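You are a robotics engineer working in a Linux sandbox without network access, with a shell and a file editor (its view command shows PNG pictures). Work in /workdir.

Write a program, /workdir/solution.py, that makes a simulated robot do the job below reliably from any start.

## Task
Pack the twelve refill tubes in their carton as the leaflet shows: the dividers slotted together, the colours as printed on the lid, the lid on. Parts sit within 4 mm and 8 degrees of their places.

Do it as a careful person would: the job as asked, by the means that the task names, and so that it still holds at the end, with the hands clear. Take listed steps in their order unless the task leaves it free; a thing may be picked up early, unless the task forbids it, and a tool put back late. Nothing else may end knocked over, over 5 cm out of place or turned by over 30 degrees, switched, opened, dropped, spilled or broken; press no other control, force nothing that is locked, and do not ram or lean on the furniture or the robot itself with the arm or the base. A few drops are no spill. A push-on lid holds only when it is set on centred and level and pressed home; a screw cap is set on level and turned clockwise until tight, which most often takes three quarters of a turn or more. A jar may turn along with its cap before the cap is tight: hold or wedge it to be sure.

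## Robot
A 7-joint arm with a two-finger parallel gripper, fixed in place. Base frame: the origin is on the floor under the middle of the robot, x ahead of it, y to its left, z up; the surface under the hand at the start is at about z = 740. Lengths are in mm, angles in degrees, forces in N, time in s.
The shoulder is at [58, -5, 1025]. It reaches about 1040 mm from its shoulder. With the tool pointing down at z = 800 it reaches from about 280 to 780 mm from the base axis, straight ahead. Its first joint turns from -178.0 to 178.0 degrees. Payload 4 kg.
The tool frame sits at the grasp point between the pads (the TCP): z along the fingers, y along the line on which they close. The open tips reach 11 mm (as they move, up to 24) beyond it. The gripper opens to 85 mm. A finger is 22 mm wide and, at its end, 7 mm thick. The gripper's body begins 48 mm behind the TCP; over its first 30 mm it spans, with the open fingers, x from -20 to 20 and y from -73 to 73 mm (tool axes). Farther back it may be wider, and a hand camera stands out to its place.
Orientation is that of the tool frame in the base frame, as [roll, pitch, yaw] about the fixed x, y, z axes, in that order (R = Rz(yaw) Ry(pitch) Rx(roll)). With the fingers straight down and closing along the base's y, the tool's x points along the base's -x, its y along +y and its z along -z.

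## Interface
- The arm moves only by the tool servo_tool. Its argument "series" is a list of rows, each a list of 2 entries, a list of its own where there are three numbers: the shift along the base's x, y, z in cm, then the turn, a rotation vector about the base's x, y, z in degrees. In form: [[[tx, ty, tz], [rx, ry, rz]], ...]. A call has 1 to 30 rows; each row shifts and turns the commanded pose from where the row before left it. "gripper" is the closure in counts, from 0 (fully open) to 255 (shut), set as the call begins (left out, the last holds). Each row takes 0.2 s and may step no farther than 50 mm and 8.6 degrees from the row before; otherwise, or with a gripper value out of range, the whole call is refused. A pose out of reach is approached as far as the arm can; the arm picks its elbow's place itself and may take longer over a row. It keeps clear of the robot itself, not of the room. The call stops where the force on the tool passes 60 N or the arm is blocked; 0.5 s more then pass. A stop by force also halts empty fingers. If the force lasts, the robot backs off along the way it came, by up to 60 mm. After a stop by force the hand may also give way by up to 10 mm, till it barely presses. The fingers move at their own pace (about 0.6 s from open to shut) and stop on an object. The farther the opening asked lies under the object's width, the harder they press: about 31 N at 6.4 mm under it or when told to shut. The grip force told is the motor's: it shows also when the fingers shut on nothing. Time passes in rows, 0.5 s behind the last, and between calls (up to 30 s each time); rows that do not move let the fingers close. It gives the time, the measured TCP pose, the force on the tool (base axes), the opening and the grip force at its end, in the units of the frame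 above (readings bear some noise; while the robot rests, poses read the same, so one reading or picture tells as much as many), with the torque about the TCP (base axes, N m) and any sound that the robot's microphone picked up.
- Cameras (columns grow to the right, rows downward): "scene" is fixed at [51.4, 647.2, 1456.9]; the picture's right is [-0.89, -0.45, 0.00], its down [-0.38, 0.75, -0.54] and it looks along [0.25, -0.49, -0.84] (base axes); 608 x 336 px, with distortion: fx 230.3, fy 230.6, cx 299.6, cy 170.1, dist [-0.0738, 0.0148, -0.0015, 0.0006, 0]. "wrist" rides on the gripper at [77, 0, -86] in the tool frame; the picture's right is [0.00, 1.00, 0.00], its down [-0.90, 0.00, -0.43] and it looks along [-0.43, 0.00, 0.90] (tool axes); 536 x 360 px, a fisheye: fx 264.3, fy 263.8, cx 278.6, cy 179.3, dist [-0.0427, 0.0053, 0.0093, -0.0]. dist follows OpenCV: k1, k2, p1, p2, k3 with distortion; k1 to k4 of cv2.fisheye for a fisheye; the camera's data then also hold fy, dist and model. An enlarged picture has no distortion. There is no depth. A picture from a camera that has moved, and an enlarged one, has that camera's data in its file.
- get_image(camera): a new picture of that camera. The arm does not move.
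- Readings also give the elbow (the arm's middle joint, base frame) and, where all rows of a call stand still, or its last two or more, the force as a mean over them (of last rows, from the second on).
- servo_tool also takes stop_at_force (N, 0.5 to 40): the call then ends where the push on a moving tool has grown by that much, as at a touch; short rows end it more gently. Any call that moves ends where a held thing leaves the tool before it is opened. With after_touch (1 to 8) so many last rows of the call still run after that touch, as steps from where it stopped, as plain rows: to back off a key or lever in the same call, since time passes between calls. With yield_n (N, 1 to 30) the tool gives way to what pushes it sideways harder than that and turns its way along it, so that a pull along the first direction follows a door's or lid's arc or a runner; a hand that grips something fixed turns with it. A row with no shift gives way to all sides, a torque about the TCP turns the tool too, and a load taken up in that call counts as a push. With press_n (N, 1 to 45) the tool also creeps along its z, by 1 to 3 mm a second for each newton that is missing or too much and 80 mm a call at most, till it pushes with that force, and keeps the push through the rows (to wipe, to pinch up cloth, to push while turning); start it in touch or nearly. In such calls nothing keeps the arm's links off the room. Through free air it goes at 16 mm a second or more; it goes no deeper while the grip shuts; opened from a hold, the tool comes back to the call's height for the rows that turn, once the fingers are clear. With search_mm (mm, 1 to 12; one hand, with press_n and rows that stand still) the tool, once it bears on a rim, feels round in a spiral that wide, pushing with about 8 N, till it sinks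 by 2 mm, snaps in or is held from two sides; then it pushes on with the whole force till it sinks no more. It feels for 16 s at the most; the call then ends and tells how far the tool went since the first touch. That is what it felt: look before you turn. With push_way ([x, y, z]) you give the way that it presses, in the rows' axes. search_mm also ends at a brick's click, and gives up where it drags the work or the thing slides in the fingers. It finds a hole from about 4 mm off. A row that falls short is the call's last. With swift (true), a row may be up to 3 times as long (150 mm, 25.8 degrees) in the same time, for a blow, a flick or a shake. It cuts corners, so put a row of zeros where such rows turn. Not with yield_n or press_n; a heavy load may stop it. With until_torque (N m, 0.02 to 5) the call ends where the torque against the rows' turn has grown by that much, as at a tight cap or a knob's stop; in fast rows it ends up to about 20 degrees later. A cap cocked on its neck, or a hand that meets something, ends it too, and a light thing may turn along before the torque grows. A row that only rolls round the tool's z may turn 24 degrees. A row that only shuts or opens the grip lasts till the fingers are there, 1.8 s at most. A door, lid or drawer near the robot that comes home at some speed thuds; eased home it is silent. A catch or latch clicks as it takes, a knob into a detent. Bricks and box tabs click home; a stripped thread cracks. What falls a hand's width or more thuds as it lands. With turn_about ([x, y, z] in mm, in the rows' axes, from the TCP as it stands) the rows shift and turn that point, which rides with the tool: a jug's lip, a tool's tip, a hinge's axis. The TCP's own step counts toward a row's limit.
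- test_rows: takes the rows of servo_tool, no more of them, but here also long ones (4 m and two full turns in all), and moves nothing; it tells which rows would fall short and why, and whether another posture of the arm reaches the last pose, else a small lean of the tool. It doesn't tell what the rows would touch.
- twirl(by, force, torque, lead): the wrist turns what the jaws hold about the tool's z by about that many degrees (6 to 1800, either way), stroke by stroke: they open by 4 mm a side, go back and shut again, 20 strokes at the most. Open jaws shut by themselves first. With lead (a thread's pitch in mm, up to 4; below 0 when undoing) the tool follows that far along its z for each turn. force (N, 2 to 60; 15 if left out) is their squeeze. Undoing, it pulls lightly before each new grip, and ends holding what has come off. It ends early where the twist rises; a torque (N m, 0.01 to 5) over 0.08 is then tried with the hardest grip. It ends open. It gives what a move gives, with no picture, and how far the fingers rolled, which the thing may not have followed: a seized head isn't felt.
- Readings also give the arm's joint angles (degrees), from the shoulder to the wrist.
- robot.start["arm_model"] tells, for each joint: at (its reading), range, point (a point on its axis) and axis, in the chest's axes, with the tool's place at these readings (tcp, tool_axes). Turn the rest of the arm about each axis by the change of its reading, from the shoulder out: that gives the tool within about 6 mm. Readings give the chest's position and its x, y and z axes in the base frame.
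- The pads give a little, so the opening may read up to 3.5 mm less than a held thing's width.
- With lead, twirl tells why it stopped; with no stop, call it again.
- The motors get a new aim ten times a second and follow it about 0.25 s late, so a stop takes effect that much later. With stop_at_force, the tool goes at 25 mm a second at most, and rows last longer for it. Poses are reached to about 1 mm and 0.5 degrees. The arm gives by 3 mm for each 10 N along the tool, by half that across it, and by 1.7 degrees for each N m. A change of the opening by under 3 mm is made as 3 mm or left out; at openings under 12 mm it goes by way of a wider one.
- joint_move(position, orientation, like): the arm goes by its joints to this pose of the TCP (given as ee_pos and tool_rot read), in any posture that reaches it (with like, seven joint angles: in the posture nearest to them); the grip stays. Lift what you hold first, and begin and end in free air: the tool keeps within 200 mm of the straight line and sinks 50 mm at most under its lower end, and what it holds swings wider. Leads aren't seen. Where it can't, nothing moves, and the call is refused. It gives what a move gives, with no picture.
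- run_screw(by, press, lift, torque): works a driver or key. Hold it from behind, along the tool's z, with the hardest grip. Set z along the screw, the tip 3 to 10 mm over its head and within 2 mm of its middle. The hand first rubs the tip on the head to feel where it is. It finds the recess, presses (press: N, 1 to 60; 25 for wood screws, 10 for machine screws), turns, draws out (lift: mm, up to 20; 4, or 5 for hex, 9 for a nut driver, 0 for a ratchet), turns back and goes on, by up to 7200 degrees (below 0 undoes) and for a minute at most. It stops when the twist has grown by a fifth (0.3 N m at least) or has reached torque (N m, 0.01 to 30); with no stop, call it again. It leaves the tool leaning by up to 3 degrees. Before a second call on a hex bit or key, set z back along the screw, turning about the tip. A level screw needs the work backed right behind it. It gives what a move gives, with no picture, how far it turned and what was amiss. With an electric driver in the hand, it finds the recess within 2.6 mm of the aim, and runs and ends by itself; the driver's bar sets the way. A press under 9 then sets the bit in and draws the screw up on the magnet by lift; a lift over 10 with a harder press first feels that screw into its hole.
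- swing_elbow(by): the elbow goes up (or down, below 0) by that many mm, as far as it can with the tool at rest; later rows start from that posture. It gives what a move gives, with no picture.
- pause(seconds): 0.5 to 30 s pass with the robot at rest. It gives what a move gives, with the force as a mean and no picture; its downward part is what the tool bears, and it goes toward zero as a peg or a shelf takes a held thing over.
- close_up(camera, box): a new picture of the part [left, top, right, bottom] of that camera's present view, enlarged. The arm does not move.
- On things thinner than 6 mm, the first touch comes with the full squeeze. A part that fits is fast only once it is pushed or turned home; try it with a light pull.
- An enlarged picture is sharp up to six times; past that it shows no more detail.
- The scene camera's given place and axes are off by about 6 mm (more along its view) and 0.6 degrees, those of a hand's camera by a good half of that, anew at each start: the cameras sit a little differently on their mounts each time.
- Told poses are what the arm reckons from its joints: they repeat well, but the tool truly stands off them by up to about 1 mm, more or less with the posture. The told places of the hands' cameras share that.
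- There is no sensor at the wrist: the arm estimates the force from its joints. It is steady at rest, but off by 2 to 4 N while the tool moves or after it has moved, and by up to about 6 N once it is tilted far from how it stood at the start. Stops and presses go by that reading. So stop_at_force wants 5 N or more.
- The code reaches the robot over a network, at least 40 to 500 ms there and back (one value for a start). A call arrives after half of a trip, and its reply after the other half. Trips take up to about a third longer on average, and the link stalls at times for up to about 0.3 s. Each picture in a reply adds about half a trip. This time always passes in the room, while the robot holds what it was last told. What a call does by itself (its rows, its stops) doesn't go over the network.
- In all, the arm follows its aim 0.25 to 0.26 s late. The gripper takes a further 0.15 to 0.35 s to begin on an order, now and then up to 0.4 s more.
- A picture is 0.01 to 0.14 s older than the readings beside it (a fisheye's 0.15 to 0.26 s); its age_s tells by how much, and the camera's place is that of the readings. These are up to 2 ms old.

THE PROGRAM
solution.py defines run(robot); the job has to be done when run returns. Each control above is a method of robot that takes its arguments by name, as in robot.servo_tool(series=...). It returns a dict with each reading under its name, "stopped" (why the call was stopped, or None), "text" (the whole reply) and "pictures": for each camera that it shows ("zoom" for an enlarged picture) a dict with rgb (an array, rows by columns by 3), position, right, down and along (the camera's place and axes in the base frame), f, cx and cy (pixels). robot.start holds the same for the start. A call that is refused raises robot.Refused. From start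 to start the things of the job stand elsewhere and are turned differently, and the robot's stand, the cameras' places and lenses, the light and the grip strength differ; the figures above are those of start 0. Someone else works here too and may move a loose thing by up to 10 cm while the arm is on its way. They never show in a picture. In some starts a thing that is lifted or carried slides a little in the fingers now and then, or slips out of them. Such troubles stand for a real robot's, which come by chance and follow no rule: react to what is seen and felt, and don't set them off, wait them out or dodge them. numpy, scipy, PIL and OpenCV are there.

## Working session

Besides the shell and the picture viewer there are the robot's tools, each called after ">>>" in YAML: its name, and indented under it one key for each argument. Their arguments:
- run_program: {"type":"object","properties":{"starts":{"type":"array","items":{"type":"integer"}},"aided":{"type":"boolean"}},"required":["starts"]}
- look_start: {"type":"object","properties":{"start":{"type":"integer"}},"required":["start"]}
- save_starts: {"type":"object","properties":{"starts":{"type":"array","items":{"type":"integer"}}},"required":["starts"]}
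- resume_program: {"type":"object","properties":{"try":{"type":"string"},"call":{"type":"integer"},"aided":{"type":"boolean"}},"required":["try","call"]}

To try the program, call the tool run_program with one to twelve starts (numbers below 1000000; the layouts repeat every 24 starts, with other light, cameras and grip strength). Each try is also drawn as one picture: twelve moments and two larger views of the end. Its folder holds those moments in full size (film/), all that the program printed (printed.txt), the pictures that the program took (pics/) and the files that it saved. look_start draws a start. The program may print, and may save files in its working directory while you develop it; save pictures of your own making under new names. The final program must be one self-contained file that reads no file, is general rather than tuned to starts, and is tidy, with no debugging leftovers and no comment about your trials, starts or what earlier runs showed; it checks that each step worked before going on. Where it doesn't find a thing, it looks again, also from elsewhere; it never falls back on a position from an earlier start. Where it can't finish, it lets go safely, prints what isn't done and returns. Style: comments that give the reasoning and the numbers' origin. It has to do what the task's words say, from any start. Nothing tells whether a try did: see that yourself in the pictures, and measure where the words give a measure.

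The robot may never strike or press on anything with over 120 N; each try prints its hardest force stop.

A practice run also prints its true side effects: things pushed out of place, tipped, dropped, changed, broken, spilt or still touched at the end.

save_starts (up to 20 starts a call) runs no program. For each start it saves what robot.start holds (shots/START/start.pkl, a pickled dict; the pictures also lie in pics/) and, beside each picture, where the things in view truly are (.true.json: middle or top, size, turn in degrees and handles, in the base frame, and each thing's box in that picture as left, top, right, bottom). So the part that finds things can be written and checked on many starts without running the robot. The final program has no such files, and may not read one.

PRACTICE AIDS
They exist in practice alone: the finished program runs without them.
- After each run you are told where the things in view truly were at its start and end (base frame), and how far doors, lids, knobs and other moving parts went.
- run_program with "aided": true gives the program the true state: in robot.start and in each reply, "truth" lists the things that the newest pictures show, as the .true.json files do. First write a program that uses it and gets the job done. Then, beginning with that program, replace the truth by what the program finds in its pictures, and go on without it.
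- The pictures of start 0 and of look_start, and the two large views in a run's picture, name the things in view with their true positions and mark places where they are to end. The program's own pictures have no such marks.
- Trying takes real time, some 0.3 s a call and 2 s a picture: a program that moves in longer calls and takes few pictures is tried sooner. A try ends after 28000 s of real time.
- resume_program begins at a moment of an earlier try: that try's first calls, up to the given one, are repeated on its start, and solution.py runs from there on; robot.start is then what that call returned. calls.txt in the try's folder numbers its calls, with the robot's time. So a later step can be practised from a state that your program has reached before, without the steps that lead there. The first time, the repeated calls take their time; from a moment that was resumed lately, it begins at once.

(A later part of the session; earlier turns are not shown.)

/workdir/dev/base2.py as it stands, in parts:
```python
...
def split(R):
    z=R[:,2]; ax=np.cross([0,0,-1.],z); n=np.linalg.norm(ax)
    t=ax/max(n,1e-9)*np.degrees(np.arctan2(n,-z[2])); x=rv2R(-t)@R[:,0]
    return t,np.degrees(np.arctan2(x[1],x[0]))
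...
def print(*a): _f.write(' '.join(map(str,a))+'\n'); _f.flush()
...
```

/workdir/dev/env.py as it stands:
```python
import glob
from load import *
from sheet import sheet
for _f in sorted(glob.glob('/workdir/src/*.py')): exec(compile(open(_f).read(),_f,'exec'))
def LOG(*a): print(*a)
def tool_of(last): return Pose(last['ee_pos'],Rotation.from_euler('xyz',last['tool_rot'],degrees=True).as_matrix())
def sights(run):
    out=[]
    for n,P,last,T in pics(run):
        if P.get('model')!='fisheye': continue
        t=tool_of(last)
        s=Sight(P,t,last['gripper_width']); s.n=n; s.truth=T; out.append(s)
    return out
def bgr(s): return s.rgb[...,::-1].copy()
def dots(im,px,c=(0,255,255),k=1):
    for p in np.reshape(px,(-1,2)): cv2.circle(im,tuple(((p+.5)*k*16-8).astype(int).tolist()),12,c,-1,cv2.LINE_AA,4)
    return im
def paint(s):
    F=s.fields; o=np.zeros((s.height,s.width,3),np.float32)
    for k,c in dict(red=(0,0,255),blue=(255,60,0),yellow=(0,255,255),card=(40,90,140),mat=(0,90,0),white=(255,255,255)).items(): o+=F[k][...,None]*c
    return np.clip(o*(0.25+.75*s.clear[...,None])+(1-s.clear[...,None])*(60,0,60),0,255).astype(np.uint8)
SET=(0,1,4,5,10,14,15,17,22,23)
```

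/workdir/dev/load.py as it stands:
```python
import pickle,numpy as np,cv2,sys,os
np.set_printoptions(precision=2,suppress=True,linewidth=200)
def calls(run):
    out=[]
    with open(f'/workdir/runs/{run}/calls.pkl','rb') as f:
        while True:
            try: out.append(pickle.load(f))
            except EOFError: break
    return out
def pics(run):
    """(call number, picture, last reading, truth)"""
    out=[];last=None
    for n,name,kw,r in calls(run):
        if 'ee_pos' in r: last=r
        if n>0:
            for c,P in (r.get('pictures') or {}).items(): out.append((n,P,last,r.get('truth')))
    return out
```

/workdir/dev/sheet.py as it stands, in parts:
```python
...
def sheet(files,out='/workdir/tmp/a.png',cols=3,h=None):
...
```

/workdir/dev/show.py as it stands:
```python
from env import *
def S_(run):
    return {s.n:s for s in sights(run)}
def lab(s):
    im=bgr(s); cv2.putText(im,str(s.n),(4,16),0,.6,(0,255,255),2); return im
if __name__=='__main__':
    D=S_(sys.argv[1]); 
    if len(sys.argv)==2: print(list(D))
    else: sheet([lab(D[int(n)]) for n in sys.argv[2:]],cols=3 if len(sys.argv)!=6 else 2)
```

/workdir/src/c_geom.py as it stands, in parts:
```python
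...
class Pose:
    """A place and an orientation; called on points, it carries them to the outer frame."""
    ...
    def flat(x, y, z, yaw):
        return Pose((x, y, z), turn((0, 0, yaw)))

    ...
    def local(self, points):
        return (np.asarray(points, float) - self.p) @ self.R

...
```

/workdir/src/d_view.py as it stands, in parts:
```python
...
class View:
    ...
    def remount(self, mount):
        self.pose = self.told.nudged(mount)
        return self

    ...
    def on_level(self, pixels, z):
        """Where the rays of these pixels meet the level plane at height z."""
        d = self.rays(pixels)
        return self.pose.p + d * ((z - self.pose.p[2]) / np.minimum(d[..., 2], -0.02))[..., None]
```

>>> run_program:
  starts: [0,5,18]
  aided: true

```text
start 0: the program ran to its end; ended at 543 s after 341 calls; force stops 0; side effects: none; picture: runs/015_start0/film.png
truly, at the start (base frame, mm): tube carton middle [468.0, 501.0, 775.0], turned -47.0 degrees; short divider middle [149.0, 510.0, 770.0], turned 64.0 degrees; short divider middle [177.0, 496.0, 770.0], turned 64.0 degrees; short divider middle [206.0, 482.0, 770.0], turned 64.0 degrees; short divider middle [235.0, 468.0, 770.0], turned 64.0 degrees; short divider middle [264.0, 454.0, 770.0], turned 64.0 degrees; long divider middle [201.0, 640.0, 770.0], turned -45.0 degrees; red refill tube middle [595.0, 362.0, 770.0], turned 30.0 degrees; blue refill tube middle [668.0, 13.0, 770.0], turned -82.0 degrees; yellow refill tube middle [827.0, 397.0, 770.0], turned -45.0 degrees; yellow refill tube middle [441.0, 320.0, 770.0], turned -85.0 degrees; red refill tube middle [409.0, 391.0, 770.0], turned 156.0 degrees; blue refill tube middle [716.0, 138.0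, 770.0], turned 23.0 degrees; blue refill tube middle [560.0, 216.0, 770.0], turned -140.0 degrees; red refill tube middle [499.0, 112.0, 770.0], turned 149.0 degrees; yellow refill tube middle [333.0, 312.0, 770.0], turned 88.0 degrees
truly, at the end (base frame, mm): tube carton middle [467.0, 501.0, 775.0], turned -47.0 degrees; short divider middle [149.0, 510.0, 770.0], turned 64.0 degrees; short divider middle [177.0, 496.0, 770.0], turned 64.0 degrees; short divider middle [206.0, 482.0, 770.0], turned 64.0 degrees; short divider middle [235.0, 468.0, 770.0], turned 64.0 degrees; short divider middle [264.0, 454.0, 770.0], turned 64.0 degrees; long divider middle [201.0, 640.0, 770.0], turned -45.0 degrees; red refill tube middle [608.0, 368.0, 770.0], turned 25.0 degrees; blue refill tube middle [668.0, 13.0, 770.0], turned -82.0 degrees; yellow refill tube middle [827.0, 397.0, 770.0], turned -45.0 degrees; yellow refill tube middle [441.0, 320.0, 770.0], turned -85.0 degrees; red refill tube middle [409.0, 391.0, 770.0], turned 156.0 degrees; blue refill tube middle [716.0, 138.0, 770.0], turned 23.0 degrees; blue refill tube middle [560.0, 216.0, 770.0], turned -140.0 degrees; red refill tube middle [499.0, 112.0, 770.0], turned 149.0 degrees; yellow refill tube middle [333.0, 312.0, 770.0], turned 88.0 degrees

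start 5: the program ran to its end; ended at 549 s after 339 calls; force stops 0; side effects: none; picture: runs/015_start5/film.png
truly, at the start (base frame, mm): tube carton middle [578.0, 160.0, 775.0], turned -83.0 degrees; short divider middle [397.0, 539.0, 770.0], turned -10.0 degrees; short divider middle [391.0, 507.0, 770.0], turned -10.0 degrees; short divider middle [385.0, 476.0, 770.0], turned -10.0 degrees; short divider middle [379.0, 445.0, 770.0], turned -10.0 degrees; short divider middle [373.0, 413.0, 770.0], turned -10.0 degrees; long divider middle [496.0, 469.0, 770.0], turned -81.0 degrees; red refill tube middle [327.0, -106.0, 770.0], turned -176.0 degrees; blue refill tube middle [513.0, -247.0, 770.0], turned 4.0 degrees; yellow refill tube middle [654.0, -257.0, 770.0], turned 115.0 degrees; yellow refill tube middle [330.0, -271.0, 770.0], turned -76.0 degrees; red refill tube middle [378.0, -48.0, 770.0], turned -41.0 degrees; blue refill tube middle [483.0, -86.0, 770.0], turned -100.0 degrees; blue refill tube middle [566.0, -150.0, 770.0], turned 49.0 degrees; red refill tube middle [371.0, -192.0, 770.0], turned 103.0 degrees; yellow refill tube middle [383.0, 157.0, 770.0], turned 157.0 degrees
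truly, at the end (base frame, mm): tube carton middle [578.0, 160.0, 775.0], turned -83.0 degrees; short divider middle [397.0, 539.0, 770.0], turned -10.0 degrees; short divider middle [391.0, 507.0, 770.0], turned -10.0 degrees; short divider middle [385.0, 476.0, 770.0], turned -10.0 degrees; short divider middle [379.0, 445.0, 770.0], turned -10.0 degrees; short divider middle [373.0, 413.0, 770.0], turned -10.0 degrees; long divider middle [496.0, 469.0, 770.0], turned -81.0 degrees; red refill tube middle [327.0, -106.0, 770.0], turned -176.0 degrees; blue refill tube middle [532.0, -257.0, 770.0], turned -1.0 degrees; yellow refill tube middle [654.0, -256.0, 770.0], turned 112.0 degrees; yellow refill tube middle [330.0, -271.0, 770.0], turned -76.0 degrees; red refill tube middle [378.0, -48.0, 770.0], turned -41.0 degrees; blue refill tube middle [483.0, -86.0, 770.0], turned -100.0 degrees; blue refill tube middle [566.0, -150.0, 770.0], turned 49.0 degrees; red refill tube middle [371.0, -192.0, 770.0], turned 103.0 degrees; yellow refill tube middle [383.0, 157.0, 770.0], turned 157.0 degrees

start 18: the program ran to its end; ended at 594 s after 340 calls; force stops 0; side effects: none; picture: runs/015_start18/film.png
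truly, at the start (base frame, mm): tube carton middle [469.0, 325.0, 775.0], turned 129.0 degrees; short divider middle [11.0, 567.0, 770.0], turned 64.0 degrees; short divider middle [40.0, 553.0, 770.0], turned 64.0 degrees; short divider middle [68.0, 539.0, 770.0], turned 64.0 degrees; short divider middle [97.0, 525.0, 770.0], turned 64.0 degrees; short divider middle [126.0, 511.0, 770.0], turned 64.0 degrees; long divider middle [226.0, 541.0, 770.0], turned -53.0 degrees; red refill tube middle [573.0, 122.0, 770.0], turned -100.0 degrees; blue refill tube middle [609.0, 422.0, 770.0], turned -118.0 degrees; yellow refill tube middle [690.0, 273.0, 770.0], turned -16.0 degrees; yellow refill tube middle [434.0, 134.0, 770.0], turned 134.0 degrees; red refill tube middle [644.0, 366.0, 770.0], turned 82.0 degrees; blue refill tube middle [326.0, 301.0, 770.0], turned -45.0 degrees; blue refill tube middle [624.0, -8.0, 770.0], turned 168.0 degrees; red refill tube middle [685.0, 113.0, 770.0], turned 78.0 degrees; yellow refill tube middle [755.0, 243.0, 770.0], turned -153.0 degrees
truly, at the end (base frame, mm): tube carton middle [469.0, 325.0, 775.0], turned 129.0 degrees; short divider middle [11.0, 567.0, 770.0], turned 64.0 degrees; short divider middle [40.0, 553.0, 770.0], turned 64.0 degrees; short divider middle [68.0, 539.0, 770.0], turned 64.0 degrees; short divider middle [97.0, 525.0, 770.0], turned 64.0 degrees; short divider middle [126.0, 511.0, 770.0], turned 64.0 degrees; long divider middle [226.0, 541.0, 770.0], turned -53.0 degrees; red refill tube middle [573.0, 122.0, 770.0], turned -100.0 degrees; blue refill tube middle [609.0, 422.0, 770.0], turned -118.0 degrees; yellow refill tube middle [690.0, 273.0, 770.0], turned -16.0 degrees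; yellow refill tube middle [434.0, 134.0, 770.0], turned 134.0 degrees; red refill tube middle [644.0, 366.0, 770.0], turned 82.0 degrees; blue refill tube middle [339.0, 319.0, 770.0], turned -50.0 degrees; blue refill tube middle [624.0, -8.0, 770.0], turned 168.0 degrees; red refill tube middle [685.0, 113.0, 770.0], turned 78.0 degrees; yellow refill tube middle [755.0, 243.0, 770.0], turned -153.0 degrees
```

```bash
cd /workdir; for s in 0 5 18; do grep LIFT runs/015_start$s/log.txt | sed 's/LIFT //; s/True//; s/  */ /g' | awk '{printf "%s | ", $0}' | sed -E 's/([0-9]\.[0-9])[0-9]/\1/g'; echo; echo; done
```

```text
0 31.2 [ 0.3 -0.2 10.1] 0 | 1 31.2 [0.8 0.3 0.8] 0 | 2 30.8 [ 0.4 0.0 -0.4] 0 | 3 31.2 [ 0.0 -0.4 -0.3] 0 | 4 30.8 [0. 0. 0.0] 0 | 5 31.2 [ 2.7 -0.4 7.3] 1 | 6 31.2 [ 0.2 -0.7 -0.1] 0 | 7 31.2 [0.6 0.2 0.1] 0 | 8 31.2 [ 0.2 -0.1 -0.4] 0 | 9 30.8 [-0.0 0.5 0.3] 1 | 10 31.5 [-1.0 0.4 22.2] 0 | 11 31.2 [-0.1 0.0 -0.5] 0 | 12 31.2 [ 0.4 -0.1 -0.5] 0 | 13 31.2 [ 0.1 -0.1 1.3] 0 | 14 30.8 [-0. 0.7 -0.5] 0 | 15 31.2 [ 0.3 0. -0.1] 0 | 16 31.2 [ 0.1 -0.3 -0.2] 0 | 17 30.8 [ 0.0 0.2 -0.9] 0 | 18 31.5 [-0.9 -0.1 21.2] 0 | 19 31.2 [-0.0 0.0 0.4] 1 | 20 31.2 [ 0.4 -0.1 0.1] 0 | 21 31.2 [ 1.0 -0.1 0.0] 1 | 22 30.8 [ 1.3 -0.0 0.2] 0 | 23 30.8 [ 1.8 0.7 -0.0] 0 | 24 31.2 [ 0.1 -0.0 0.7] 0 | 25 31.2 [-0.0 -0.0 3.8] 0 | 26 31.2 [ 0.7 0.3 -0.3] 0 | 27 30.8 [ 1.0 0.4 -0.0] 0 | 28 31.2 [ 0.3 0.7 -0.0] 0 | 29 31.2 [ 1.0 -0.2 0.6] 0 | 30 31.2 [ 1.8 -0.3 9.9] 0 | 31 31.2 [ 0.7 0.6 -0.6] 1 | 32 30.8 [-0.3 0.2 0.2] 0 | 33 31.2 [-0.0 0.4 10.3] 1 | 34 30.8 [-0.0 -0.2 0.3] 0 | 35 31.2 [1.3 0.3 8.3] 1 | 

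0 31.4 [-1.0 0.2 0.4] 0 | 1 31.4 [-1.1 0.3 -0.0] 1 | 2 31.4 [-1.7 0.2 -1.1] 0 | 3 False 0.0 [ 0.3 -0.2 67.8] 0 | 4 31.4 [-1.2 0.3 -0.4] 0 | 5 31.7 [ 0.7 -0.5 23.0] 0 | 6 30.7 [ 0.9 -0.9 0.5] 1 | 7 30.7 [ 1.4 -0.2 -0.0] 0 | 8 31.4 [ 1.4 -0.0 0.1] 0 | 9 31.4 [ 0.8 -0.4 -0.4] 1 | 10 30.7 [ 2.0 -0.8 0.8] 0 | 11 30.7 [ 0.4 -0.6 0.0] 0 | 12 31.4 [ 1.2 -0. 0.0] 1 | 13 30.7 [ 1.2 -0.5 0.3] 0 | 14 30.7 [1.7 0.5 0.4] 0 | 15 30.7 [ 2.1 -0.8 -0.4] 0 | 16 31.7 [ 1.1 -1.2 18.9] 2 | 17 31.4 [ 0.3 -0.1 0.4] 0 | 18 31.4 [ 0.0 -0.3 0.4] 0 | 19 31.4 [ 0.0 -0.1 0.2] 0 | 20 31.7 [ 7.3 -0.7 34.9] 1 | 21 30.7 [ 0.1 0.3 -0.5] 0 | 22 30.7 [ 0.9 -0.3 0.7] 1 | 23 31.4 [ 0.8 -0.5 0.0] 0 | 24 31.7 [-0.5 -0.0 22.0] 0 | 25 31.4 [1.7 0.6 0.6] 1 | 26 30.7 [-0.4 -0.1 -0.2] 0 | 27 30.7 [ 0.0 -0.0 -0.4] 0 | 28 30.7 [ 0.2 -0.5 -0.4] 0 | 29 31.4 [ 1.7 -0.3 0.1] 1 | 30 31.4 [2.6 0.2 0.4] 0 | 31 30.7 [-0.2 -0.6 -0.0] 0 | 32 31.4 [ 0.8 -0.3 0.6] 0 | 33 31.4 [ 1.9 -0.0 0.4] 1 | 34 30.7 [ 0.9 -0.3 -0.1] 0 | 35 30.7 [ 0.1 -0.8 -0.9] 0 | 

0 31.4 [-0.1 0.4 1.0] 1 | 1 31.4 [-0.9 -0.7 -0.2] 1 | 2 31.4 [-0.1 -0.2 3.8] 0 | 3 31.4 [ 0.1 0.1 -0.4] 0 | 4 31.4 [ 0.1 -0.2 -1.9] 1 | 5 31.4 [ 0.8 0.1 -1.3] 0 | 6 31.4 [ 1.2 -0.0 -1.2] 0 | 7 31.4 [ 1.7 -0.4 -0.1] 0 | 8 31.4 [-0.0 -0.5 0.1] 0 | 9 31.4 [-0.0 0.1 -0.0] 0 | 10 30.7 [-1.0 0.4 -1.6] 1 | 11 30.7 [ 1.0 -0.7 -1.2] 0 | 12 31.4 [ 0.6 0.2 -0.2] 0 | 13 31.4 [ 1.4 -0.0 -0.0] 0 | 14 31.4 [ 2.1 -0.1 0.0] 0 | 15 31.4 [-0.6 0.0 11.8] 1 | 16 31.4 [-0.2 -0.0 -0.5] 0 | 17 31.4 [ 0.8 -0.5 -0.2] 0 | 18 30.7 [ 0.3 -0.4 0.0] 1 | 19 31.4 [ 0.4 0.0 -0.8] 0 | 20 31.4 [ 1.4 -0.2 -0.0] 0 | 21 31.4 [1.0 0.4 0.4] 0 | 22 31.4 [1.5 0.0 0.2] 0 | 23 31.4 [ 2.0 -0.6 0.1] 0 | 24 31.4 [-0.6 -0.6 0.4] 0 | 25 31.7 [ 6.3 -0.1 22.2] 0 | 26 31.4 [-0.1 -0.3 0.4] 0 | 27 31.4 [ 0.8 -0.2 -0.0] 1 | 28 30.7 [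 0.9 -0.1 -1.0] 0 | 29 31.4 [ 1.6 0.0 10.6] 0 | 30 31.4 [ 0.4 0.3 -1.6] 1 | 31 31.4 [ 0.5 0.4 -0.9] 1 | 32 30.7 [-0.6 -0.3 -2.3] 0 | 33 31.4 [-0.1 -0.3 -0.3] 0 | 34 31.4 [-0.1 -0.1 0.1] 0 | 35 31.4 [-0.4 -0.3 -0.4] 0 | 
```

```bash
cd /workdir/dev && python3 - <<'E'
from load import *
seen={}
for run in ('014_start1','014_start22','014_start4'):
  for n,_,_,r in calls(run):
    for t in r.get('truth') or []:
        if t['name'] not in seen: seen[t['name']]=1; print(t)
E
python3 - <<'E'
from show import *
D=S_('014_start4'); s=D[106]
im=cv2.resize(bgr(s)[130:300,0:200],None,fx=4,fy=4,interpolation=cv2.INTER_CUBIC)
im=np.clip(im.astype(float)*2.2,0,255).astype(np.uint8)
D=S_('013_start23'); s=D[26]
im2=cv2.resize(bgr(s)[20:300,90:536],None,fx=2.4,fy=2.4,interpolation=cv2.INTER_CUBIC)
sheet([im,np.clip(im2.astype(float)*1.4,0,255).astype(np.uint8)],cols=2)
E
```

```text
{'name': 'tube carton', 'centre': [350.0, 546.0, 775.0], 'size': [267.0, 107.0, 70.0], 'yaw': -42.0, 'tilt': 0, 'foot_top_z': [740.0, 810.0]}
{'name': 'short divider', 'centre': [-45.0, 734.0, 770.0], 'size': [100.0, 3.0, 40.0], 'yaw': 39.0, 'tilt': 0, 'foot_top_z': [750.0, 790.0]}
{'name': 'long divider', 'centre': [94.0, 766.0, 770.0], 'size': [259.0, 3.0, 40.0], 'yaw': -43.0, 'tilt': 0, 'foot_top_z': [750.0, 790.0]}
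{'name': 'red refill tube', 'centre': [357.0, 687.0, 770.0], 'size': [32.0, 32.0, 60.0], 'yaw': -10.0, 'tilt': 0, 'foot_top_z': [740.0, 800.0]}
{'name': 'blue refill tube', 'centre': [642.0, 443.0, 770.0], 'size': [32.0, 32.0, 60.0], 'yaw': 38.0, 'tilt': 0, 'foot_top_z': [740.0, 800.0]}
{'name': 'yellow refill tube', 'centre': [332.0, 420.0, 770.0], 'size': [32.0, 32.0, 60.0], 'yaw': -151.0, 'tilt': 0, 'foot_top_z': [740.0, 800.0]}
```

View /workdir/tmp/a.png

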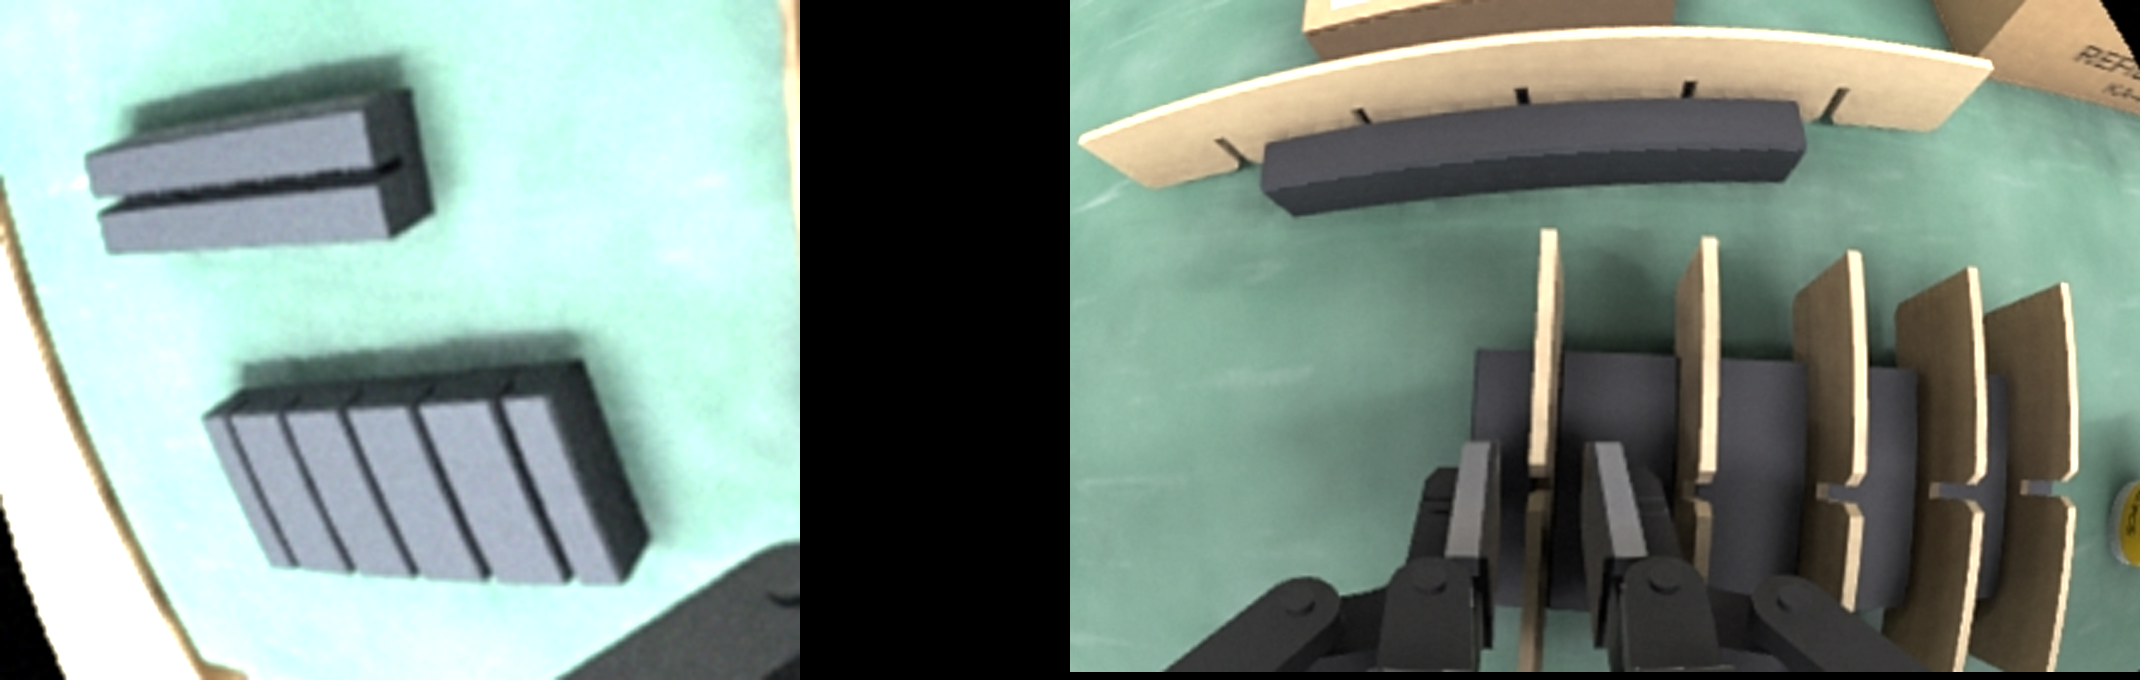

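```bash
cd /workdir/dev && grep mount ../runs/014_start4/log.txt ../runs/013_start23/log.txt | cut -c1-120; python3 - <<'E'
from show import *
import re
def mount_of(run):
    l=[l for l in open(f'/workdir/runs/{run}/log.txt') if l.startswith('mount')][0]
    return np.array(re.match(r'mount \[(.*?)\]',l)[1].split(),float)
s=S_('014_start4')[106].remount(mount_of('014_start4'))
def bp(px,z,P): return P.local(s.on_level((np.array(px,float)+.5)/4-.5+(0,130),z))
P=Pose.flat(82,620,0,47)
print(bp([(206,416),(550,398),(621,581),(272,566),(232,414),(283,411),(348,407),(418,403),(498,400),(293,568),(353,572),(415,575),(490,578),(570,580)],764.5,P))
P=Pose.flat(133,710,0,-48)
print(bp([(86,156),(362,112),(389,238),(106,253),(92,198),(100,213),(372,169),(376,185)],764.5,P))
E
grep -h -o '"name": "[a-z ]*holder"[^}]*' ../shots/*/pics/*.true.json ../shots/*/*.true.json 2>/dev/null | head -3
```

```text
../runs/014_start4/log.txt:mount [ 1.29  0.55  1.09 -0.03 -0.17  0.06] P[[314.3 518.6 740.5]|[ 0.   0.  38.5]] (array([3
../runs/013_start23/log.txt:mount [-2.32  1.97  1.83 -0.07 -0.38 -0.16] P[[ 460.4 -510.9  741.2]|[  0.    0.  176.6]] (a
[[ 31.26  71.24 764.5 ]
 [ 29.14 -87.4  764.5 ]
 [-28.3  -85.64 764.5 ]
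 [-27.97  74.62 764.5 ]
 [ 31.42  54.34 764.5 ]
 [ 31.34  24.53 764.5 ]
 [ 31.19  -8.59 764.5 ]
 [ 30.82 -39.39 764.5 ]
 [ 29.82 -69.72 764.5 ]
 [-28.1   61.63 764.5 ]
 [-27.98  27.4  764.5 ]
 [-27.79  -3.78 764.5 ]
 [-27.83 -36.8  764.5 ]
 [-28.   -67.76 764.5 ]]
[[-69.86  18.57 764.5 ]
 [ 76.62  16.82 764.5 ]
 [ 76.5  -16.53 764.5 ]
 [-73.12 -14.77 764.5 ]
 [-72.72   4.41 764.5 ]
 [-69.69  -0.96 764.5 ]
 [ 76.08   1.97 764.5 ]
 [ 76.27  -2.28 764.5 ]]
```

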